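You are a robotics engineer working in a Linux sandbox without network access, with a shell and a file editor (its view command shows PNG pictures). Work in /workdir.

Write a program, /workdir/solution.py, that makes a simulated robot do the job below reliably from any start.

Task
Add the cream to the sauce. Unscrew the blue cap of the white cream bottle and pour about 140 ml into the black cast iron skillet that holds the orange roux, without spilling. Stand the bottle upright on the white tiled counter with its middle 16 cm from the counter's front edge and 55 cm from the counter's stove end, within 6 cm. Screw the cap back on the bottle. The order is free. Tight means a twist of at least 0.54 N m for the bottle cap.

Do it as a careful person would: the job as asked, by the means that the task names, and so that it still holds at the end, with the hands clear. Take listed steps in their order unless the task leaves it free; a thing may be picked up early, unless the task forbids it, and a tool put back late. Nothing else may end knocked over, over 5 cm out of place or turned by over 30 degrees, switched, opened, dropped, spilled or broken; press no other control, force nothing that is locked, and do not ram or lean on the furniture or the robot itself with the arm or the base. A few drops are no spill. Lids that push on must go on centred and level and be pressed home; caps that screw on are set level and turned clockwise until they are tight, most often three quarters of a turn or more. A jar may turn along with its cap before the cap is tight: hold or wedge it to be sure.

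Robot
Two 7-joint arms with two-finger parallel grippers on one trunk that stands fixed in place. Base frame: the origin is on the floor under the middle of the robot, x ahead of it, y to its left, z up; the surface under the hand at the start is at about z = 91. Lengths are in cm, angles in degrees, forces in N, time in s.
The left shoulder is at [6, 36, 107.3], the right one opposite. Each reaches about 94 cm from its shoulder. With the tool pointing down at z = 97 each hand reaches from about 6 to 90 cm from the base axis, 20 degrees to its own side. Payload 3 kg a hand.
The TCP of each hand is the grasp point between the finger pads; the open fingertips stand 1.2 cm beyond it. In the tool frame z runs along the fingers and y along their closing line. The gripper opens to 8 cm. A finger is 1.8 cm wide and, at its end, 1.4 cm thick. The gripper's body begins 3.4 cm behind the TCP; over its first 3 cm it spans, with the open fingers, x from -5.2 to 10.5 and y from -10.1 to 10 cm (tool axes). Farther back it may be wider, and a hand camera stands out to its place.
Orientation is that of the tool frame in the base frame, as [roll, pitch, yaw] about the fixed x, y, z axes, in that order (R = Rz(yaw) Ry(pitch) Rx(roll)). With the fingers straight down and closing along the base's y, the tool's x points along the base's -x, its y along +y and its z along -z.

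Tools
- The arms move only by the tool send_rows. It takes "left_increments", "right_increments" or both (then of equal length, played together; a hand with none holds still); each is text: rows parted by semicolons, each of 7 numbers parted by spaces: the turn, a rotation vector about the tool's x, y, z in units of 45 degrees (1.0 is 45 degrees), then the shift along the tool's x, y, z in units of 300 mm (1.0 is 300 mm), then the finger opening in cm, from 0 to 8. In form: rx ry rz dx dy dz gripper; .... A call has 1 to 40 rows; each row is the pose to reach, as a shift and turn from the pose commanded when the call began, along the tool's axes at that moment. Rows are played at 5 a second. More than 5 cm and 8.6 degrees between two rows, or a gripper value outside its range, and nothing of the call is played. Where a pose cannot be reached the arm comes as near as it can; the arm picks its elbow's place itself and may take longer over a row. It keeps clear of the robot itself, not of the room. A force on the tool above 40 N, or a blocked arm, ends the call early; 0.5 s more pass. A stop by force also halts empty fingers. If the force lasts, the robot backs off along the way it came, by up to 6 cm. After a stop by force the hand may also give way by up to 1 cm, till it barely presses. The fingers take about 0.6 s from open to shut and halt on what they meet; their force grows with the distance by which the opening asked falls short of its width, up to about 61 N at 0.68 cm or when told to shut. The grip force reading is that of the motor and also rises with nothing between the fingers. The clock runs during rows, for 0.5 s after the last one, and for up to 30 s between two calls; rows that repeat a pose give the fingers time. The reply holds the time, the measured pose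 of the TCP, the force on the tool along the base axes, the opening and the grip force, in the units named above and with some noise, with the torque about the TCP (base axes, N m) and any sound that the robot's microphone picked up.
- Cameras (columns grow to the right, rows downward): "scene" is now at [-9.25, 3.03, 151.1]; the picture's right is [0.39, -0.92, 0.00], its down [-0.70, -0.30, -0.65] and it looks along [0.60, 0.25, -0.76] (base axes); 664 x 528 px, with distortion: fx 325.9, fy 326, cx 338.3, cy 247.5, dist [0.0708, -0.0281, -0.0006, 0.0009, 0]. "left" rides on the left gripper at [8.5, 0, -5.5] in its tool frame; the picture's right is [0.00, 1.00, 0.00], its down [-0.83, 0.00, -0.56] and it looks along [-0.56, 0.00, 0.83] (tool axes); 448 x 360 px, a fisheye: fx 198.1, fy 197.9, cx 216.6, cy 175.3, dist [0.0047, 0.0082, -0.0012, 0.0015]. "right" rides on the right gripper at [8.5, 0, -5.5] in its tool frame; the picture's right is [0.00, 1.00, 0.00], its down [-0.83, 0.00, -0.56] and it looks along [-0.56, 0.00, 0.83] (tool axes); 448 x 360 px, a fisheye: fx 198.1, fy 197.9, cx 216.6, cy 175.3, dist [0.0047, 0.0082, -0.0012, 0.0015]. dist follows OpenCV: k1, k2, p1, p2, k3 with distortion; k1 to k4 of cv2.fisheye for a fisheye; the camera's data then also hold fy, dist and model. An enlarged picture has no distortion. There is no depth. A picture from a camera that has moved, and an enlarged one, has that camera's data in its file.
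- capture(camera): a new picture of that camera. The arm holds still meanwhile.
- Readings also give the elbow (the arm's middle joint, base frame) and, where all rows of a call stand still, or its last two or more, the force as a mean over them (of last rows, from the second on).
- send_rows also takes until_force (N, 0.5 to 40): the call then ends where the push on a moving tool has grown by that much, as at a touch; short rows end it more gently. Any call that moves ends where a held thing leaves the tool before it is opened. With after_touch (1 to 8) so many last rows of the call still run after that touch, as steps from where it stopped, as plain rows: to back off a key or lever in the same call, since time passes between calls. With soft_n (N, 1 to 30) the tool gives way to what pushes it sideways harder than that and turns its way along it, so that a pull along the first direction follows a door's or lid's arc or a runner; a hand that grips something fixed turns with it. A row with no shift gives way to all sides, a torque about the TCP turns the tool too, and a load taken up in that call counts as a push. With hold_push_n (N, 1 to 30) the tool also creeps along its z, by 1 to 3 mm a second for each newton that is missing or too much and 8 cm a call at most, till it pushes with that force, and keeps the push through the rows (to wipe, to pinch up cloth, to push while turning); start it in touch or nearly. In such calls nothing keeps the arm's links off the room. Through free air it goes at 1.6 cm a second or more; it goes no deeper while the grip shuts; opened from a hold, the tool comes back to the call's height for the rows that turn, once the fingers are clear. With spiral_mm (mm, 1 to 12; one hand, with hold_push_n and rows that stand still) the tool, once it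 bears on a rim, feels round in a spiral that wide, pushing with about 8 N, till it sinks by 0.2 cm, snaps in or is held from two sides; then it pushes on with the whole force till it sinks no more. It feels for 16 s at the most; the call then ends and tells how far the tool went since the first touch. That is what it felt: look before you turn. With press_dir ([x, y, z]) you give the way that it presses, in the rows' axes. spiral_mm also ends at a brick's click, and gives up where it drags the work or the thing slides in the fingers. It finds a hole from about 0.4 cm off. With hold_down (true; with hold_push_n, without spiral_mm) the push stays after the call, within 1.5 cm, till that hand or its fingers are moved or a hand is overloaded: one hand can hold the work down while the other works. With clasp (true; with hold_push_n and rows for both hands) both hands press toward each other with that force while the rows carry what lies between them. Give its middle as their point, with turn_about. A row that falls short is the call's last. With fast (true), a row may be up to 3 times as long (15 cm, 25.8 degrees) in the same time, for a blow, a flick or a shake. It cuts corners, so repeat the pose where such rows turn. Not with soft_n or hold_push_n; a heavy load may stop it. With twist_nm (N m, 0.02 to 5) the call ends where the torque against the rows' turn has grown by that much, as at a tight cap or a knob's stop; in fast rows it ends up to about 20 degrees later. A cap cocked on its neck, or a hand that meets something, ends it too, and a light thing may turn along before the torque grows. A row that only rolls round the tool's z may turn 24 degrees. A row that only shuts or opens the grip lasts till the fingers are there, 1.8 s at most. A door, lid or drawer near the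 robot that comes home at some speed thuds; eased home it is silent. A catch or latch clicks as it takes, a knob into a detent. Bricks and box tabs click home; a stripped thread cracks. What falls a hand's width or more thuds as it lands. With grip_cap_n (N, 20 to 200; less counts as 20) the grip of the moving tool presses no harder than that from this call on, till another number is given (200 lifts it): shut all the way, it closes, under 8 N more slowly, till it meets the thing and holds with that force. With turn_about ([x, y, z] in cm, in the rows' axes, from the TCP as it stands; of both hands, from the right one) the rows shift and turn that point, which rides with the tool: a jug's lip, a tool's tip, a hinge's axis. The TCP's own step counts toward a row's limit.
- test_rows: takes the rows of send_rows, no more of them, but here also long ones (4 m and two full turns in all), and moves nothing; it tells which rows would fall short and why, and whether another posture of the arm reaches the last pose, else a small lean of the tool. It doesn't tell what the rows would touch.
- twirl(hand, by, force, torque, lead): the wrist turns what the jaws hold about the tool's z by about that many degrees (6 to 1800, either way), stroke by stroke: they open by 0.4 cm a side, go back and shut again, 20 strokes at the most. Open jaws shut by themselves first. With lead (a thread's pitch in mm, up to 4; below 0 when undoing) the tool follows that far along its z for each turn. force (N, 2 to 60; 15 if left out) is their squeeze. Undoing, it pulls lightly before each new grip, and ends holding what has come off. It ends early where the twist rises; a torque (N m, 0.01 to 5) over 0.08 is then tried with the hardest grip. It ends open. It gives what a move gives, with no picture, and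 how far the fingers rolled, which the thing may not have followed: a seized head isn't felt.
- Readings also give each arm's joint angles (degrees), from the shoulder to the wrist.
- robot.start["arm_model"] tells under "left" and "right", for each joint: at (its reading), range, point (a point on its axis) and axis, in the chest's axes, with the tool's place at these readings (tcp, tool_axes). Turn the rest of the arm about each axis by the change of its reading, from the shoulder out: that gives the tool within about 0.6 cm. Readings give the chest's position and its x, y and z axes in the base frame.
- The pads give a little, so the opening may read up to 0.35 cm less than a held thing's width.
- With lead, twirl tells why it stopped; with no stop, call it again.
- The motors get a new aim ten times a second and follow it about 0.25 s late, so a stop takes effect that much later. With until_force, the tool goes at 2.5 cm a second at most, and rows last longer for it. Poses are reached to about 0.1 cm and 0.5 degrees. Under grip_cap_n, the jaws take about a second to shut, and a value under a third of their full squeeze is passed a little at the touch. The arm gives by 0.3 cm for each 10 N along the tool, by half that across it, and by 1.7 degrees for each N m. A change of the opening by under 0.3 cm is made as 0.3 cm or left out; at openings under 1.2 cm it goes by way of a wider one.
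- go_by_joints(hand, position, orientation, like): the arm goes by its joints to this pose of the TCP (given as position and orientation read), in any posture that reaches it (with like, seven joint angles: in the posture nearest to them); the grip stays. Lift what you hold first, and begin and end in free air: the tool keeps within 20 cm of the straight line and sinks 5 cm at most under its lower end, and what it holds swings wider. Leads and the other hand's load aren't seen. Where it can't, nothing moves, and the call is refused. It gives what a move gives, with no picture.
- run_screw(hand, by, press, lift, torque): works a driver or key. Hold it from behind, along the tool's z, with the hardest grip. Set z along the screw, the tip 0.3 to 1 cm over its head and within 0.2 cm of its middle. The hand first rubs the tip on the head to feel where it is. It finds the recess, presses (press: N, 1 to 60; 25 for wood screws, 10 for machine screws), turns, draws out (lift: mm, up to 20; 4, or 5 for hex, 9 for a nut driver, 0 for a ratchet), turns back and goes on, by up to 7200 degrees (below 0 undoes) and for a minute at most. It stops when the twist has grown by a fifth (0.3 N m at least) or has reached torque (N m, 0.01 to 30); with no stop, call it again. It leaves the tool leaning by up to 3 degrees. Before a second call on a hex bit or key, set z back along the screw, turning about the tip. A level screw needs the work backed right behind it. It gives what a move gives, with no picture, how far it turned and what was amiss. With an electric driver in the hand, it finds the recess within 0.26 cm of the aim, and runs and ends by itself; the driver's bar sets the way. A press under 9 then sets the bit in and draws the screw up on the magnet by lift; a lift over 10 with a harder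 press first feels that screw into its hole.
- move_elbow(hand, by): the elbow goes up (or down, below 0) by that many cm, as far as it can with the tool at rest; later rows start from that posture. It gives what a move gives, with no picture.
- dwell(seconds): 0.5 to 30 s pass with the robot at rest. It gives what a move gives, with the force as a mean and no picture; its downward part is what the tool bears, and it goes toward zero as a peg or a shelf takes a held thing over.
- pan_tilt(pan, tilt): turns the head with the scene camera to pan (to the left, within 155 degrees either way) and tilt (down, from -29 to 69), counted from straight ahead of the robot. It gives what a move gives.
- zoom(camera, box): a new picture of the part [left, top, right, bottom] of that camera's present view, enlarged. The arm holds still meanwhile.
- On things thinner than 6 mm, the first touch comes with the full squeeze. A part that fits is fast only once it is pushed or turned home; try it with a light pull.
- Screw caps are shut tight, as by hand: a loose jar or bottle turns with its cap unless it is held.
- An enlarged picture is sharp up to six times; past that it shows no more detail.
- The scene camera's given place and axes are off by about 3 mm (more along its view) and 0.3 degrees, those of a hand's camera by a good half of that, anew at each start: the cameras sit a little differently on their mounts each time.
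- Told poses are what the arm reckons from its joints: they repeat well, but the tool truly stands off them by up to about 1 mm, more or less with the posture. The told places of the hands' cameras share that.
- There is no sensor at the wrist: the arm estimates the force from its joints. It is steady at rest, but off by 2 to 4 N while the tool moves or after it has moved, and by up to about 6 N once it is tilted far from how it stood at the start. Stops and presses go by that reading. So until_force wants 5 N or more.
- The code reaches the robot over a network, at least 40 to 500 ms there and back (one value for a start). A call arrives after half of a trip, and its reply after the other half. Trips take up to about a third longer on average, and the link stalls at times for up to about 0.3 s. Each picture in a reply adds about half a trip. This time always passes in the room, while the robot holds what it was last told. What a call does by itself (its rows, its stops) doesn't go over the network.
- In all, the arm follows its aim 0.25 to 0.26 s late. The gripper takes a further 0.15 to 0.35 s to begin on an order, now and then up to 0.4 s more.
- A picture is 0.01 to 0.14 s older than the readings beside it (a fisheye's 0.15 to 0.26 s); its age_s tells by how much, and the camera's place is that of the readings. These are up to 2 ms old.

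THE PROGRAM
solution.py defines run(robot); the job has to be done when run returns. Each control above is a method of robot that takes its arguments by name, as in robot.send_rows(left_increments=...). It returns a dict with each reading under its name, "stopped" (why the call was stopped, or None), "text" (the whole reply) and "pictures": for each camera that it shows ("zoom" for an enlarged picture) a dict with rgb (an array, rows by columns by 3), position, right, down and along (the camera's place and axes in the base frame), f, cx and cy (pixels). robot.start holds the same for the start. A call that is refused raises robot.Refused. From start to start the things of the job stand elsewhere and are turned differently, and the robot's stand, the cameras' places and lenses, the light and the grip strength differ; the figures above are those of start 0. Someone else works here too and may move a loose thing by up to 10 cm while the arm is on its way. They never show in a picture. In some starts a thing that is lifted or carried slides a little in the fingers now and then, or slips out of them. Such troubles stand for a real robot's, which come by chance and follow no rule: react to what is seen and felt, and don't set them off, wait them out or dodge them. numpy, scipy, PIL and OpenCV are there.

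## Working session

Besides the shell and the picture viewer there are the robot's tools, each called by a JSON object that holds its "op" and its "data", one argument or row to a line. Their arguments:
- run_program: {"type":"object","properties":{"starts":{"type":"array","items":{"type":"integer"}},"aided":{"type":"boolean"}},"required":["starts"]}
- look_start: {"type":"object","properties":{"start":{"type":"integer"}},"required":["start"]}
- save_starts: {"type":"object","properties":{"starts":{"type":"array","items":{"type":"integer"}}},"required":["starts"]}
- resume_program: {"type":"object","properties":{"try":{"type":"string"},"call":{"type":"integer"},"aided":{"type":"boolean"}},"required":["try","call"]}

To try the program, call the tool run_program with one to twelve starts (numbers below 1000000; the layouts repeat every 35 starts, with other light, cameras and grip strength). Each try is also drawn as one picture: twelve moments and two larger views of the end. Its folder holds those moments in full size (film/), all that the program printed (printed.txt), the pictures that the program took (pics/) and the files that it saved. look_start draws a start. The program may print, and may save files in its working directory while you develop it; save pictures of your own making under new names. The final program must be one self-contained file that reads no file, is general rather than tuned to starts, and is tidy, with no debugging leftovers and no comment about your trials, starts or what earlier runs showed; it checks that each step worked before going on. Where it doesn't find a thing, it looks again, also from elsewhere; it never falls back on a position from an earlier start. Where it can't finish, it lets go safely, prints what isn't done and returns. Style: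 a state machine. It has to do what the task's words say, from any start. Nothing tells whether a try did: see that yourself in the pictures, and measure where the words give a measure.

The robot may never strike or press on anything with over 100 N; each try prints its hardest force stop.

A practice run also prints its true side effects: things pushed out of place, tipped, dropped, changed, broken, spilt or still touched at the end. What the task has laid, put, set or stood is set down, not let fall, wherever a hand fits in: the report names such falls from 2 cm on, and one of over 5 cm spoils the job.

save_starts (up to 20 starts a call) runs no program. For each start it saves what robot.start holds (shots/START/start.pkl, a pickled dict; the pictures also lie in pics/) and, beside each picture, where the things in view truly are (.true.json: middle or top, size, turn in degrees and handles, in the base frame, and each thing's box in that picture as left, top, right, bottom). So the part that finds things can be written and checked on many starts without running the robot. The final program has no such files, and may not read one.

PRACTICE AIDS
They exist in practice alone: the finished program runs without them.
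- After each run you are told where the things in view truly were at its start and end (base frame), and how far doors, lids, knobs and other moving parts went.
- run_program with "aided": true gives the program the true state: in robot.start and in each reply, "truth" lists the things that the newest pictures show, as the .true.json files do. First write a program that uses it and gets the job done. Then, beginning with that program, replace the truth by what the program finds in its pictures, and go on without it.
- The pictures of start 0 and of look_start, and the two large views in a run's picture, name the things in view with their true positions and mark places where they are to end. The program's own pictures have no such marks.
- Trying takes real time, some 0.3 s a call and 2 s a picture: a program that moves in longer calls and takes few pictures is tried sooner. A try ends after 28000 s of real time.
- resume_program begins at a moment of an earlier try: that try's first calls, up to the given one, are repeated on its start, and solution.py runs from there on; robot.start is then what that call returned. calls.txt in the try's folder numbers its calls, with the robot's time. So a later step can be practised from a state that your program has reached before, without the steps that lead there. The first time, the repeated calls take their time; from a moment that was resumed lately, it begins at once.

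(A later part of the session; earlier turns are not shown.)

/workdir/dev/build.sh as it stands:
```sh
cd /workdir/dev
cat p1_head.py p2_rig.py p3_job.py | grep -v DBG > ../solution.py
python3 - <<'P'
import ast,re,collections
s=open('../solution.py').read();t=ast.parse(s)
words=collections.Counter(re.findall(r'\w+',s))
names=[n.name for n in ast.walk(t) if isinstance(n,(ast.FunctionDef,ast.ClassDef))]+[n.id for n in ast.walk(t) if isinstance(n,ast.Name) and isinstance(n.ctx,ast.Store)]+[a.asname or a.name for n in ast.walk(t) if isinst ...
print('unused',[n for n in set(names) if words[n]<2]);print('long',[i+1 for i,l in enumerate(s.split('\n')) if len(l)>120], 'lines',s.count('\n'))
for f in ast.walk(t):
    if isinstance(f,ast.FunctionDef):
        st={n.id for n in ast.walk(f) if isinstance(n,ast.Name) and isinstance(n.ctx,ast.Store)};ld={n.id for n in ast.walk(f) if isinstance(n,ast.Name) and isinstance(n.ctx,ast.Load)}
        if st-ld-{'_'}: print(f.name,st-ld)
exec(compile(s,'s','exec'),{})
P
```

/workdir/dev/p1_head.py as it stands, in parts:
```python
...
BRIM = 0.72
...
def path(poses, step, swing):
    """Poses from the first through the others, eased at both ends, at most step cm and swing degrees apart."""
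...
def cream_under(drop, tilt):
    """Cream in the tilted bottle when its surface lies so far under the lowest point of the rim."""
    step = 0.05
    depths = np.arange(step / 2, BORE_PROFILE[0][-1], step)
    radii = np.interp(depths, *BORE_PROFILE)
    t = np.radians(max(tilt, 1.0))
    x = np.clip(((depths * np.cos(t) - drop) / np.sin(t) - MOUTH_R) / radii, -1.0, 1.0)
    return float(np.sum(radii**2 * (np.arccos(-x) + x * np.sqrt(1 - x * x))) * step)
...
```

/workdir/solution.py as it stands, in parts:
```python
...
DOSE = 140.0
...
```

```bash
cd /workdir; cat dev/p3_job.py
```

```text
# ---------------------------------------------------------------- the job

class Job:
    """A state machine: each state does one step, checks it, and returns the state that follows.

    The closed bottle is carried to its place by the cap. There the right hand takes it by the body, while the
    left hand turns the cap and, with its camera, reads the level of the cream before and after pouring.
    """

    VISITS = 8

    def __init__(self, robot):
        self.rig = Rig(robot)
        self.visits = Counter()
        self.interrupted = self.halted_hands = None
        self.lookouts = self.blind_looks = 0
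        self.goal = self.inward = self.pan = self.handle = self.cap = None
        self.carrier = "right"
        self.mouth_in_hand = self.mouth_error = None
        self.full = self.left_over = self.tilt = None
        self.brim = BRIM
        self.drained_at = 0.0
        self.aloft = False
        self.capped = True
        self.placed = False

    def run(self):
        state = self.survey
        try:
            while state:
                state = self.step(state)
        except (Stuck, self.rig.robot.Refused) as reason:
            print(f"Stopped: {reason}.")
            self.let_go()
        self.report()

    def step(self, state):
        self.visits[state.__name__] += 1
        if self.visits[state.__name__] > self.VISITS:
            raise Stuck(f"the step '{state.__name__}' keeps failing")
        try:
            return state()
        except Halted as halt:
            reason, self.halted_hands = halt.args
            print(f"The step '{state.__name__}' was cut short: {reason}.")
            if state != self.recover:
                self.interrupted = state
            return self.recover

    def let_go(self):
        """Puts down whatever is held and clears the hands."""
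        for action in (self.put_down_bottle, self.put_down_cap, self.clear_hands):
            with suppress(Halted, self.rig.robot.Refused):
                action()

    def report(self):
        print(f"Poured about {self.poured:.0f} ml.")
        for done, what in ((self.dosed, f"pouring {DOSE:.0f} ml"), (self.capped, "screwing the cap on"),
                           (self.placed, "standing the bottle at its place")):
            if not done:
                print(f"Not done: {what}.")

    @property
    def poured(self):
        return 0.0 if self.full is None else self.full - self.left_over

    @property
    def dosed(self):
        return self.poured > DOSE - DOSE_SLACK

    @property
    def pouring_over(self):
        return self.dosed or self.visits["lift"] == LIFTS or self.blind_looks >= 6

    # ---- places and poses

    def rest(self, hand):
        if hand == "right":
            return np.array([42.0, -36.0, 118.0]), tool_axes(80.0, 0.0)
        aside = 36.0 if self.pan is None else max(36.0, self.pan[1] + 20)
        return np.array([38.0, aside, 119.0]), tool_axes(TWIST_HEADING, 90.0)

    def fetch_axes(self):
        heading = heading_of(self.cap - self.rig.shoulders[self.carrier])
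        bend = np.interp(gap(self.cap, self.rig.shoulders[self.carrier]), [40, 88, REACH], [45, 15, 12])
        return tool_axes(heading - SIDES[self.carrier] * bend, 0.0)

    def mouth(self):
        here, axes = self.rig.pose("right")
        return here + axes @ self.mouth_in_hand

    def note_mouth(self, point):
        """Notes where the bottle, standing on the counter, is in the right hand."""
        here, axes = self.rig.pose("right")
        self.mouth_in_hand = axes.T @ (at_height(point, COUNTER_Z + MOUTH_H) - here)

    def spot(self):
        """The place nearest to the goal that leaves room between the bottle and the skillet."""
        shifts = np.arange(-3.0, 3.1, 0.5)
        spots = grid(self.goal, level_dir(0.0), level_dir(90.0), shifts, shifts).reshape(-1, 3)
        offsets = spots - at_height(self.pan, COUNTER_Z)
        handle = np.clip(offsets @ level_dir(self.handle), 0, PAN_HANDLE)[:, None] * level_dir(self.handle)
        room = np.minimum(np.linalg.norm(offsets, axis=1) - PAN_R, np.linalg.norm(offsets - handle, axis=1) - 1)
        away = np.linalg.norm(spots - self.goal, axis=1)
        return spots[np.argmax(np.minimum(room, BODY_R + 2.5) - 0.3 * away - 10 * (away > 3.5))]

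    def tipped(self, tilt):
        """The right hand behind the skillet, rolled so that the bottle tips toward its middle."""
        ahead = level_dir(POUR_HEADING)
        behind = self.pan - (self.mouth_in_hand[0] + 5.2) * level_dir(POUR_HEADING + 90) - 3.4 * ahead
        height = np.interp(tilt, [50.0, 82.0], [TRAVEL_H, POUR_H])
        return at_height(behind, COUNTER_Z + height), turn(ahead, -tilt) @ tool_axes(POUR_HEADING, 0.0)

    # ---- moves

    def ducked(self, hand):
        """A first stop that takes a hand which points down from under the wall cupboard."""
        here, axes = self.rig.pose(hand)
        return (np.minimum(here, [42.0, np.inf, 119.0]) if axes[2, 2] < -0.5 else here), axes

    def set_down(self, hand, height):
        """Lowers a thing, held at about that height over its foot, until it is borne."""
        rig = self.rig
        here, axes = rig.pose(hand)
        for _ in range(4):
            start = rig.pose(hand)[0][2]
            touched = rig.move(hand, (at_height(here, COUNTER_Z + height - 1.0), axes), step=0.35, until_force=8)
            if not touched or not COUNTER_Z + height + 0.5 < rig.pose(hand)[0][2] < start - 0.5:
                return

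    def put_down_bottle(self):
        rig = self.rig
        if self.capped and rig.holds(self.carrier, CAP_R):
            rig.shift(self.carrier, -2 * CARRY_LIFT * UP, step=0.4, until_force=8)
        elif self.aloft and rig.holds("right", BODY_R):
            self.stand()

    def put_down_cap(self):
        if self.rig.holds("left", CAP_R):
            here, axes = self.rig.pose("left")
            high = COUNTER_Z + MOUTH_H + 4
            self.rig.move("left", (at_height(here, high), axes), (at_height(self.mouth(), high), axes))
            self.set_down("left", TWIST_H + 0.5)

    def clear_hands(self):
        rig = self.rig
        for hand in list(rig.loads):
            rig.release(hand, OPEN if hand == "right" else AROUND_CAP)
            rig.back_off(hand, 8.0, step=1.2)

    def take_body(self, middle):
        """Takes the bottle that stands at a place with the right hand."""
        rig, axes = self.rig, tool_axes(HOLD_HEADING, 0.0)
        grasp = at_height(middle, COUNTER_Z + HOLD_H) - HOLD_DEPTH * axes[:, 2]
        rig.move("right", (grasp - 6 * axes[:, 2], axes))
        rig.move("right", (grasp, axes), step=1.0)
        self.note_mouth(middle)
        return rig.grip("right", BODY_R, 200)

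    def twist_cap(self, **how):
        """Turns the cap with the left hand; gives the reply and the stops that lift and unwind the hand."""
        rig = self.rig
        wrist = rig.readings["left_joint angles"][6]
        reply = rig.call("twirl", hand="left", **how)
        rig.loads["left"], rig.jaws["left"] = CAP_R, 0.0
        above = rig.pose("left")[0] + 3.5 * UP
        wound = reply["left_joint angles"][6] - wrist
        return reply, [(above, tool_axes(TWIST_HEADING + share * wound, 90.0)) for share in (1.0, 0.5, 0.0)]

    def draw_cap(self):
        """Lifts the held cap off the neck; lets go of it where it does not come."""
        rig = self.rig
        start = rig.pose("left")[0][2]
        if rig.holds("left", CAP_R):
            rig.shift("left", 3.5 * UP, step=0.5, until_force=12, grip_cap_n=30)
        if rig.pose("left")[0][2] < start + 1.0:
            rig.release("left", AROUND_CAP)
        return rig.holds("left", CAP_R)

    # ---- looking

    def look_around(self):
        """Takes a wide picture from another viewpoint each time; gives the name of its camera."""
        rig = self.rig
        camera, heading, dip = LOOKOUTS[self.lookouts % len(LOOKOUTS)]
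        self.lookouts += 1
        rig.move_all({hand: [self.ducked(hand), self.rest(hand)] for hand in SIDES})
        if camera == "scene":
            rig.face(heading, dip)
        else:
            rig.move(camera, (np.array([56.0, SIDES[camera] * 20.0, 117.0]), tool_axes(heading, dip)))
            rig.capture(camera)
        return camera

    def spy_cap(self, camera):
        """The middle of the cap on the standing bottle, sought from afar."""
        wide = self.rig.views[camera]
        for pixel in blue_spots(wide):
            pic = self.rig.zoom(camera, wide["position"] + 100 * ray(wide, pixel), 14.0)
            for way, distance in blue_blobs(pic):
                standing = (COUNTER_Z + CAP_H + 0.5 - pic["position"][2]) / way[2]
                if 0.85 < distance / standing < 1.2:
                    return pic["position"] + standing * way
        return None

    def look_at_cap(self, hand, guess, radius, may_lean=True):
        """The middle and axis of the cap as a hand's camera sees it, first sought near a guess."""
        rig = self.rig
        cap = find_cap(rig.zoom(hand, guess, radius), may_lean)
        if not cap:
            wide = rig.capture(hand)
            guesses = [wide["position"] + distance * way for way, distance in blue_blobs(wide) if distance < 45]
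            for guess in guesses[:3]:
                cap = cap or find_cap(rig.zoom(hand, guess, radius), may_lean)
        return cap

    def look_at_held_cap(self):
        """How far the cap has slid in the left hand, which points down."""
        here = self.rig.pose("left")[0]
        cap = find_cap(self.rig.zoom("left", here, 3.8), may_lean=True)
        return cap[0] - self.mouth_error - here + (TWIST_H - CAP_H) * UP if cap else np.zeros(3)

    def look_into_bottle(self, mouth, slant, height):
        """A picture of the left camera from a height over the mouth, at a slant from the vertical."""
        rig, axes = self.rig, tool_axes(TWIST_HEADING, 90.0)
        here, now = rig.pose("left")
        lens = axes @ now.T @ (rig.camera("left")["position"] - here)
        there = mouth + height * (UP + np.tan(np.radians(slant)) * axes[:, 0]) - lens
        over = [(at_height(there, mouth[2] + 4.5), axes)] if gap(here, there) > 6 else []
        rig.move("left", *over, (there, axes))
        return rig.zoom("left", mouth, 3.0)

    def look_at_mouth(self, guess):
        """The middle of the mouth as the left camera sees it."""
        for slant in (14.0, 24.0, 4.0):
            seen = fit_mouth(self.look_into_bottle(guess, slant, 10.0), guess)
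            if seen is not None:
                return seen
        raise Stuck("the bottle's mouth is not to be seen")

    def sag(self):
        """How far the bottle has slid down in the right hand."""
        return LABEL_H - HOLD_H - find_pennants(self.rig.capture("right"), self.rig.pose("right"))

    def track_skillet(self):
        """Looks at the skillet again; tells whether it has been moved."""
        pic = self.rig.face(heading_of(self.pan), 52.0)
        skillet = fit_skillet(pic, self.pan)
        if skillet is None or gap(skillet[0], self.pan) < 1.5:
            return False
        self.pan, self.handle = skillet
        return True

    # ---- states

    def survey(self):
        """Finds the goal on the counter and the skillet."""
        wide = self.rig.views["scene" if self.visits["survey"] == 1 else self.look_around()]
        counter = self.goal is None and find_counter(wide)
        if counter:
            corner, heading = counter
            self.inward = level_dir(heading)
            self.goal = corner + FROM_FRONT * self.inward - FROM_STOVE * level_dir(heading + 90)
        if self.pan is None:
            self.pan, self.handle = find_skillet(wide) or (None, None)
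        return self.survey if self.goal is None or self.pan is None else self.find_bottle

    def find_bottle(self):
        self.cap = self.spy_cap("scene" if self.visits["find_bottle"] == 1 else self.look_around())
        return self.find_bottle if self.cap is None else self.approach

    def approach(self):
        """Brings the hand that reaches the bottle best before its cap."""
        rig = self.rig
        right, left = (gap(self.cap, rig.shoulders[hand]) for hand in ("right", "left"))
        self.carrier, other = ("right", "left") if right < max(left, REACH - 5) else ("left", "right")
        side, axes = SIDES[self.carrier], self.fetch_axes()
        ready = np.array([50.0, side * 22.0, 117.0]), tool_axes(-side * 60.0, 0.0)
        before = self.cap - 13 * axes[:, 2] + 2.5 * UP
        rig.move_all({self.carrier: [self.ducked(self.carrier), ready, (before + 4 * UP, axes), (before, axes)],
                      other: [self.ducked(other), self.rest(other)]})
        return self.grip_cap

    def grip_cap(self):
        """Takes the closed bottle by its cap, from the side."""
        rig, hand = self.rig, self.carrier
        far = self.look_at_cap(hand, self.cap, 7.0)
        if not far or gap(far[0], rig.shoulders[hand]) > REACH + 1:
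            return self.retreat
        self.cap = far[0]
        axes = self.fetch_axes()
        rig.move(hand, (self.cap - 10 * axes[:, 2] + 2.5 * UP, axes), (self.cap - 6 * axes[:, 2], axes), step=3.0)
        near = self.look_at_cap(hand, self.cap, 4.0)
        if near and gap(near[0], self.cap) < 1.5:
            self.cap, axes = near[0], leaning(near[1]) @ axes
            rig.move(hand, (self.cap + axes @ [CARRY_H - CAP_H, 0.0, -0.1], axes), step=2.0)
            if rig.grip(hand, CAP_R, 45):
                return self.carry
        rig.shift(hand, 2.5 * UP - 6 * axes[:, 2])
        return self.grip_cap

    def retreat(self):
        """Draws back from where the bottle is not."""
        here, axes = self.rig.pose(self.carrier)
        self.rig.move(self.carrier, (at_height(here - 6 * axes[:, 2], 118.0), axes))
        return self.find_bottle

    def carry(self):
        """Carries the closed bottle to its place and stands it there."""
        rig, hand = self.rig, self.carrier
        self.track_skillet()
        here, axes, spot = rig.pose(hand)[0], self.fetch_axes(), self.spot()
        high = max(COUNTER_Z + CARRY_H + CARRY_LIFT, here[2] + 2)
        lifted = at_height(here - self.inward, high)
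        out = lifted - np.clip((lifted - spot) @ self.inward, 0, 16) * self.inward
        end_axes = tool_axes(HOLD_HEADING if hand == "right" else HOLD_HEADING - 180, 0.0)
        rig.move(hand, (lifted, axes), step=1.5)
        rig.move(hand, (out, axes), (at_height(spot, high), end_axes), step=2.2, swing=5.0)
        self.set_down(hand, CARRY_H)
        self.cap = spot + CAP_H * UP
        rig.release(hand)
        rig.back_off(hand, 8.0, step=3.0)
        if hand == "left":
            rig.move(hand, (at_height(spot - 16 * end_axes[:, 2], 118.0), end_axes), self.rest(hand))
        return self.verify if self.pouring_over else self.hold_body

    def hold_body(self):
        """Takes the closed bottle by its body, which leaves the open fingers very little room."""
        views = [tool_axes(HOLD_HEADING + 55, 0.0), tool_axes(HOLD_HEADING, 0.0)]
        seen = []
        self.carrier = "right"
        for axes in views:
            self.rig.move("right", (self.cap - 11 * axes[:, 2] + 2 * UP, axes))
            cap = self.look_at_cap("right", self.cap, 4.0, may_lean=False)
            if not cap or gap(cap[0], self.goal) > PLACE_SLACK:
                return self.grip_cap
            seen.append(cap[0])
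            self.cap = at_height(cap[0], COUNTER_Z + CAP_H)
        # The camera's mounting error turns with the hand, so two views from different sides reveal it.
        error = np.r_[0, np.linalg.solve((views[1] - views[0])[:2, 1:], (seen[1] - seen[0])[:2])]
        if np.linalg.norm(error) > 0.9:
            return self.hold_body
        if self.take_body(self.cap - axes @ error):
            self.placed = True
            return self.uncap
        self.rig.back_off("right", 8.0, step=1.5)
        return self.hold_body

    def uncap(self):
        """Unscrews the cap and lifts it off."""
        rig, axes = self.rig, tool_axes(TWIST_HEADING, 90.0)
        twist = self.mouth() + (TWIST_H - MOUTH_H) * UP
        rig.jaws["left"] = AROUND_CAP
        rig.move("left", (twist + 9 * UP, axes), (twist + 4 * UP, axes))
        rig.move("left", (twist, axes), step=1.2)
        self.capped = False
        _, way_up = self.twist_cap(by=-900, force=30, torque=2.5, lead=-PITCH)
        if gap(rig.pose("left")[0], twist) < 0.7:
            # Turning the cap has centred the hand on the neck, which will tell the left camera's error.
            self.note_mouth(rig.pose("left")[0])
        is_off = self.draw_cap()
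        rig.move("left", *way_up)
        return self.check_hold if is_off else self.retake_cap

    def retake_cap(self):
        """Takes the cap that has stayed on the neck or has dropped back onto it."""
        rig, axes = self.rig, tool_axes(TWIST_HEADING, 90.0)
        mouth = self.mouth()
        rig.release("left", AROUND_CAP)
        rig.move("left", (at_height(rig.pose("left")[0], mouth[2] + 4), axes), (mouth + 4 * UP, axes))
        cap = self.look_at_cap("left", mouth, 4.5)
        if not cap or np.linalg.norm(cap[0] - mouth) > 2.0:
            raise Stuck("the cap has fallen")
        rig.move("left", (at_height(mouth, cap[0][2] + TWIST_H - CAP_H), axes), step=0.5, until_force=12)
        if not rig.grip("left", CAP_R, 30):
            return self.retake_cap
        return self.check_hold if self.draw_cap() else self.uncap

    def check_hold(self):
        """Sees where the open bottle stands in the right hand."""
        seen = self.look_at_mouth(self.mouth())
        if self.mouth_error is None:
            self.mouth_error = np.clip(seen - self.mouth(), -CAMERA_ERROR, CAMERA_ERROR)
        self.note_mouth(seen - self.mouth_error)
        height, _, depth = self.mouth_in_hand
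        is_true = abs(depth - HOLD_DEPTH) < 0.25 and abs(MOUTH_H - HOLD_H - height) < 0.5
        return self.gauge if is_true else self.regrip

    def regrip(self):
        """Lets the open bottle stand by itself and takes it anew."""
        rig = self.rig
        guess = at_height(self.mouth(), COUNTER_Z + MOUTH_H)
        rig.release("right")
        rig.back_off("right", 6.0, step=1.2)
        mouth = self.look_at_mouth(guess) - self.mouth_error
        if not self.take_body(mouth):
            return self.regrip
        self.aloft = False
        return self.stand if gap(mouth, self.goal) > PLACE_SLACK else self.gauge

    def gauge(self):
        """Reads how much cream the bottle holds, once its wall has drained."""
        self.rig.wait(self.drained_at - self.rig.readings["t"], piece=5.0)
        mouth = self.look_at_mouth(self.mouth()) if self.blind_looks else self.mouth() + self.mouth_error
        slant = (0.0, 5.0, 10.0)[self.blind_looks % 3]
        depths = [fit_level(self.look_into_bottle(mouth, slant, height), mouth) for height in (3.9, 3.75, 3.6)]
        amounts = [cream_under(depth, 0.0) for depth in depths if depth]
        if len(amounts) < 2:
            self.blind_looks += 1
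            if self.blind_looks < (3 if self.dosed else 6):
                return self.gauge
        elif self.full is None:
            self.full = self.left_over = np.median(amounts)
        else:
            self.left_over = min(amounts, key=lambda amount: abs(amount - self.left_over))
        return self.recap if self.pouring_over else self.lift

    def lift(self):
        """Takes the open bottle to the back of the skillet, unless it slides in the hand."""
        rig = self.rig
        rig.move("left", (at_height(rig.pose("left")[0], 117.0), self.rest("left")[1]), self.rest("left"))
        self.track_skillet()
        here, axes = rig.pose("right")
        self.aloft, self.placed = True, False
        rig.move("right", (at_height(here, COUNTER_Z + TRAVEL_H), axes), step=2.0)
        if self.sag() > SAG_SLACK:
            return self.stand
        rig.move("right", self.tipped(0.0), step=3.0, swing=6.0)
        if self.track_skillet():
            rig.move("right", self.tipped(0.0), step=3.0)
        return self.stand if self.sag() > SAG_SLACK else self.pour

    def pour(self):
        """Tips the bottle over the skillet to the tilt at which it keeps back all but the dose."""
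        if self.tilt:
            self.brim = brentq(lambda brim: cream_under(-brim, self.tilt) - self.left_over, -3.0, 5.0)
            self.tilt = None
        tilt = brentq(lambda tilt: cream_under(-self.brim, tilt) - max(self.full - DOSE, 10.0), 5.0, 175.0)
        self.rig.play({"right": [self.tipped(t) for t in np.r_[3:tilt - 40:6, tilt - 38:tilt + 1:2]]})
        self.left_over = self.full - DOSE
        self.rig.wait(POUR_TIME, piece=1.0)
        self.tilt = tilt
        return self.stand

    def stand(self):
        """Rights the open bottle and stands it at its place."""
        rig = self.rig
        self.aloft = True
        tilt = np.degrees(np.arccos(min(rig.pose("right")[1][2, 0], 1.0)))
        if tilt > 10:
            self.drained_at = rig.readings["t"] + DRAIN_TIME
            rig.move("right", *map(self.tipped, np.linspace(tilt, 0.0, 10)[1:]), step=3.0, swing=6.0)
        (here, axes), end_axes = rig.pose("right"), tool_axes(HOLD_HEADING, 0.0)
        high = COUNTER_Z + TRAVEL_H + max(self.sag(), 0.0)
        over = at_height(self.spot() - end_axes @ self.mouth_in_hand, high)
        if gap(here, over) > 3:
            rig.move("right", (at_height(here, high), axes), (over, end_axes), step=3.0, swing=6.0)
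        self.set_down("right", MOUTH_H - self.mouth_in_hand[0])
        self.note_mouth(self.mouth())
        self.aloft, self.placed = False, True
        return self.check_hold

    def recap(self):
        """Sets the cap level on the neck."""
        rig, axes = self.rig, tool_axes(TWIST_HEADING, 90.0)
        self.note_mouth(self.look_at_mouth(self.mouth()) - self.mouth_error)
        slide = self.look_at_held_cap()
        seat = self.mouth() + (TWIST_H - MOUTH_H) * UP - slide
        rig.move("left", (seat + 4.5 * UP, axes), (seat + 2.2 * UP, axes), step=2.0)
        rig.move("left", (seat - 0.5 * UP, axes), step=0.25, until_force=6)
        if rig.pose("left")[0][2] > seat[2] + ON_RIM:
            rig.play({"left": [rig.pose("left")] * 3}, hold_push_n=6, spiral_mm=4)
        if rig.pose("left")[0][2] > seat[2] + ON_RIM:
            rig.shift("left", 3 * UP)
            return self.recap
        if np.linalg.norm(slide) > 0.35:
            rig.release("left", AROUND_CAP)
            rig.shift("left", slide)
            rig.grip("left", CAP_R, 30)
        return self.tighten if rig.holds("left", CAP_R) else self.retake_cap

    def tighten(self):
        """Screws the cap on; a twist that rises too early means that it is cocked."""
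        reply, way_up = self.twist_cap(by=720, force=18, torque=TIGHT, lead=PITCH)
        self.capped = "torque" in (reply["stopped"] or "") and reply["fingers rolled"] > 120
        self.rig.release("left", AROUND_CAP)
        self.rig.move("left", *way_up, step=2.0)
        return self.withdraw if self.capped else self.retake_cap

    def withdraw(self):
        rig = self.rig
        rig.move("left", (self.mouth() + 9 * UP, self.rest("left")[1]), self.rest("left"))
        self.cap = at_height(self.mouth(), COUNTER_Z + CAP_H)
        self.clear_hands()
        return self.verify

    def verify(self):
        """Sees, with the hands clear, that the closed bottle stands upright at its place."""
        self.carrier, axes = "right", tool_axes(HOLD_HEADING, 0.0)
        self.rig.move("right", (self.cap - 15 * axes[:, 2] + 2 * UP, axes))
        cap = self.look_at_cap("right", self.cap, 4.5)
        self.placed = bool(cap) and gap(cap[0], self.goal) < PLACE_SLACK and abs(cap[0][2] - self.cap[2]) < 1.0
        return None if self.placed else self.grip_cap

    def recover(self):
        """Takes stock after a move was cut short."""
        rig = self.rig
        if self.interrupted == self.carry and rig.lost(self.carrier):
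            self.cap = at_height(rig.pose(self.carrier)[0], COUNTER_Z + CAP_H)
            rig.release(self.carrier)
            rig.back_off(self.carrier, 8.0, step=3.0)
            return self.grip_cap
        if rig.lost("right"):
            return self.regrip
        if self.aloft:
            return self.stand
        if rig.lost("left"):
            return self.retake_cap
        for hand in set(self.halted_hands) - set(rig.loads):
            rig.back_off(hand, 5.0, step=2.0)
        return self.interrupted


def run(robot):
    Job(robot).run()
```

```bash
cd /workdir; sed -n 1,75p dev/p1_head.py; sed -n 435,475p dev/p1_head.py; cat dev/sm.sh; cat dev/dump.py
```

```text
"""Adds cream to the sauce in the skillet, then leaves the bottle capped at its place.

Lengths are in cm, angles in degrees, volumes in ml; places are in the robot's base frame.
"""
from collections import Counter
from contextlib import suppress

import cv2
import numpy as np
from scipy import ndimage
from scipy.optimize import brentq, least_squares
from scipy.spatial.transform import Rotation, Slerp

# The job
DOSE = 140.0
DOSE_SLACK = 15.0
LIFTS = 5
POUR_TIME = 6.0
DRAIN_TIME = 25.0
FROM_FRONT = 16.0
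FROM_STOVE = 55.0
PLACE_SLACK = 5.0
TIGHT = 0.9
COUNTER_Z = 91.0

# The bottle; heights count from its foot
BODY_R = 3.75
BORE_R = 3.52
WALL_R = 3.65
MOUTH_R = 1.95
MOUTH_H = 18.14
NECK_LENGTH = 2.0
BRIM = 0.72
PITCH = 3.0
ON_RIM = 0.9
CAP_R = 2.4
CAP_THICK = 1.5
CAP_H = 17.67
LABEL_H = 12.0

# Depths under the bottle's rim and the radii there: of the room for cream, and of its surface as seen from above
BORE_PROFILE = ([0.0, NECK_LENGTH, 3.0, 4.3, 5.3, 17.73], [MOUTH_R, MOUTH_R, 2.7, 3.35, BORE_R, BORE_R])
SURFACE_PROFILE = ([4.3, 5.3, 12.0, 17.9], [3.45, WALL_R, WALL_R, 3.0])

# The skillet
PAN_R = 13.0
PAN_H = 4.5
PAN_HANDLE = 26.0

# The grippers
SIDES = {"left": 1.0, "right": -1.0}
OPEN = 8.0
AROUND_CAP = 6.0
REACH = 93.4
CARRY_H = 17.6
CARRY_LIFT = 4.8
HOLD_H = 6.5
HOLD_DEPTH = 0.45
HOLD_HEADING = 100.0
SAG_SLACK = 2.0
CAMERA_ERROR = 0.4
TWIST_H = 18.0
TWIST_HEADING = 190.0
TRAVEL_H = 15.3
POUR_H = 13.0
POUR_HEADING = 80.0
LOOKOUTS = [("scene", 10.0, 45.0), ("scene", 25.0, 42.0), ("scene", -10.0, 42.0), ("right", 30.0, 0.0),
            ("left", -30.0, 0.0), ("scene", 0.0, 55.0), ("scene", 5.0, 30.0)]

UP = np.array([0.0, 0.0, 1.0])


# ---------------------------------------------------------------- geometry

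def unit(v):
def find_pennants(pic, pose):
    """How far over the fingers the label's band of red and blue pennants ends on the held bottle; 0 if unseen."""
    here, axes = pose
    heights = np.arange(0.0, 7.5, 0.05)
    a = np.radians(np.arange(-30.0, 31.0))[:, None]
    wall = here + HOLD_DEPTH * axes[:, 2] + BODY_R * (np.sin(a) * axes[:, 1] - np.cos(a) * axes[:, 2])
    view = sample(blueness(pic, 1.5), project(pic, wall + heights[:, None, None] * axes[:, 0]))
    return heights[(view.std(axis=1) > 0.09) & (view.max(axis=1) > 0.12)].max(initial=0.0)


# ---------------------------------------------------------------- the cream

def cream_under(drop, tilt):
    """Cream in the tilted bottle when its surface lies so far under the lowest point of the rim."""
    step = 0.05
    depths = np.arange(step / 2, BORE_PROFILE[0][-1], step)
    radii = np.interp(depths, *BORE_PROFILE)
    t = np.radians(max(tilt, 1.0))
    x = np.clip(((depths * np.cos(t) - drop) / np.sin(t) - MOUTH_R) / radii, -1.0, 1.0)
    return float(np.sum(radii**2 * (np.arccos(-x) + x * np.sqrt(1 - x * x))) * step)
DBG=[]
for d in "$@"; do echo "${d##*start}: $(grep -E "STATE|pennants|fit_level" $d/log.txt | sed -E 's/^STATE ([a-z_]+).*/\1/; s/.*pennants -> ([0-9]+\.[0-9]).*/p\1/; s/.*fit_level -> ([0-9]+\.[0-9]{2}|None).*/\1/' | tr '\n' ' ' | sed 's/survey find_bottle approach grip_cap carry/../; s/hold_body uncap check_hold/../; s/recap tighten withdraw verify/END/' | cut -c1-420)"; done
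def lift(self):
    if REAL and self.visits['lift']==1: return _lift(self)
    self.track_skillet=lambda:False
    self.pan=np.array([self.goal[0]-5,self.goal[1]-2,95.]);self.sag=lambda:0
    _lift(self)
    self.rig.play({"right": [self.tipped(t) for t in np.r_[3:60:6, 60:90:2]]})
    for t in range(92,118,4): self.rig.play({"right": [self.tipped(t),self.tipped(t+2)]})
    _w(self.rig,4,1.)
_lift=Job.lift;Job.lift=lift
_ga=Job.gauge
def gauge(self):
    r=_ga(self);return self.lift if r==self.recap else r
Job.gauge=gauge
```

```bash
cd /workdir/dev; cp p1_head.py p1_head.029; cp p3_job.py p3_job.029
python3 - <<'P'
s=open('p1_head.py').read()
s=s.replace("BRIM = 0.72\n","BRIM = 0.76\nBRIM_GROWTH = 0.02\n")
s=s.replace('''x * np.sqrt(1 - x * x))) * step)
DBG=[]''','''x * np.sqrt(1 - x * x))) * step)


def cream_kept(brim, tilt):
    """Cream that stays in the bottle at a tilt: being thick, it stops flowing while it stands over the rim."""
    return cream_under(-brim - BRIM_GROWTH * np.clip(tilt - 90.0, -20.0, 20.0), tilt)
DBG=[]''')
open('p1_head.py','w').write(s)
s=open('p3_job.py').read()
s=s.replace("cream_under(-brim, self.tilt)","cream_kept(brim, self.tilt)").replace("cream_under(-self.brim, tilt)","cream_kept(self.brim, tilt)")
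open('p3_job.py','w').write(s)
P
bash build.sh; cd ..; diff solution.py dev/final_029.py
python3 - <<'P'
import sys; sys.path.insert(0,'/workdir')
from solution import *
for full in (200,250,271,300,330,360,382,420,480,540):
    old=brentq(lambda t: cream_under(-0.72,t)-(full-140),5,175)
    new=brentq(lambda t: cream_kept(BRIM,t)-(full-140),5,175)
    print(full, round(old,1), round(new,1), 'dose old under new model', round(full-cream_kept(BRIM,old)))
ts=np.arange(5,176,1.); v=np.array([cream_kept(BRIM,t) for t in ts]); print('monotone', (np.diff(v)<=1e-6).all(), v[[0,-1]], v[::10].round())
for b in (0.3,0.76,1.2,1.6):
    print(b, cream_kept(b,5), cream_kept(b,175), cream_under(-b,175))
P
```

```text
unused []
long [] lines 1111
33,34c33
< BRIM = 0.76
< BRIM_GROWTH = 0.02
---
> BRIM = 0.72
455,459d453
< def cream_kept(brim, tilt):
<     """Cream that stays in the bottle at a tilt: being thick, it stops flowing while it stands over the rim."""
<     return cream_under(-brim - BRIM_GROWTH * np.clip(tilt - 90.0, -20.0, 20.0), tilt)
< 
< 
1022c1016
<             self.brim = brentq(lambda brim: cream_kept(brim, self.tilt) - self.left_over, -3.0, 5.0)
---
>             self.brim = brentq(lambda brim: cream_under(-brim, self.tilt) - self.left_over, -3.0, 5.0)
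1024c1018
<         tilt = brentq(lambda tilt: cream_kept(self.brim, tilt) - max(self.full - DOSE, 10.0), 5.0, 175.0)
---
>         tilt = brentq(lambda tilt: cream_under(-self.brim, tilt) - max(self.full - DOSE, 10.0), 5.0, 175.0)
200 96.6 97.9 dose old under new model 126
250 93.1 93.8 dose old under new model 130
271 91.8 92.3 dose old under new model 132
300 90.1 90.4 dose old under new model 135
330 88.5 88.5 dose old under new model 139
360 86.9 86.7 dose old under new model 142
382 85.7 85.4 dose old under new model 145
420 83.7 83.2 dose old under new model 150
480 80.6 79.6 dose old under new model 157
540 77.3 75.9 dose old under new model 163
monotone False [600.23585205  11.87490916] [600. 598. 594. 589. 578. 554. 508. 413. 249.  94.  25.   8.   3.   3.
   4.   5.   8.  12.]
0.3 596.9997958733251 6.357934091508282 1.5702290583615632
0.76 600.2358520516773 11.874909159074154 7.0785048222313804
1.2 600.2358520516773 17.15100570455888 12.354112653000769
1.6 600.2358520516773 21.947843932692166 17.15100570455888
```

```bash
cd /workdir/dev
python3 - <<'P'
s=open('p3_job.py').read()
old="        tilt = brentq(lambda tilt: cream_kept(self.brim, tilt) - max(self.full - DOSE, 10.0), 5.0, 175.0)\n"
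new="        tilt = min(np.arange(50.0, 125.0, 0.1), key=lambda tilt: abs(self.full - cream_kept(self.brim, tilt) - DOSE))\n"
assert old in s
open('p3_job.py','w').write(s.replace(old,new))
P
bash build.sh; cd ..; diff solution.py dev/final_029.py
python3 - <<'P'
import sys,time; sys.path.insert(0,'/workdir')
from solution import *
t=time.process_time()
for full in (271,330,382):
    print(min(np.arange(50.0, 125.0, 0.1), key=lambda tilt: abs(full - cream_kept(BRIM, tilt) - DOSE)))
print((time.process_time()-t)/3)
P
cp solution.py dev/cand_032.py
```

```text
unused []
long [] lines 1111
33,34c33
< BRIM = 0.76
< BRIM_GROWTH = 0.02
---
> BRIM = 0.72
455,459d453
< def cream_kept(brim, tilt):
<     """Cream that stays in the bottle at a tilt: being thick, it stops flowing while it stands over the rim."""
<     return cream_under(-brim - BRIM_GROWTH * np.clip(tilt - 90.0, -20.0, 20.0), tilt)
< 
< 
1022c1016
<             self.brim = brentq(lambda brim: cream_kept(brim, self.tilt) - self.left_over, -3.0, 5.0)
---
>             self.brim = brentq(lambda brim: cream_under(-brim, self.tilt) - self.left_over, -3.0, 5.0)
1024c1018
<         tilt = min(np.arange(50.0, 125.0, 0.1), key=lambda tilt: abs(self.full - cream_kept(self.brim, tilt) - DOSE))
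---
>         tilt = brentq(lambda tilt: cream_under(-self.brim, tilt) - max(self.full - DOSE, 10.0), 5.0, 175.0)
92.30000000000061
88.50000000000054
85.4000000000005
0.016790653666666655
```

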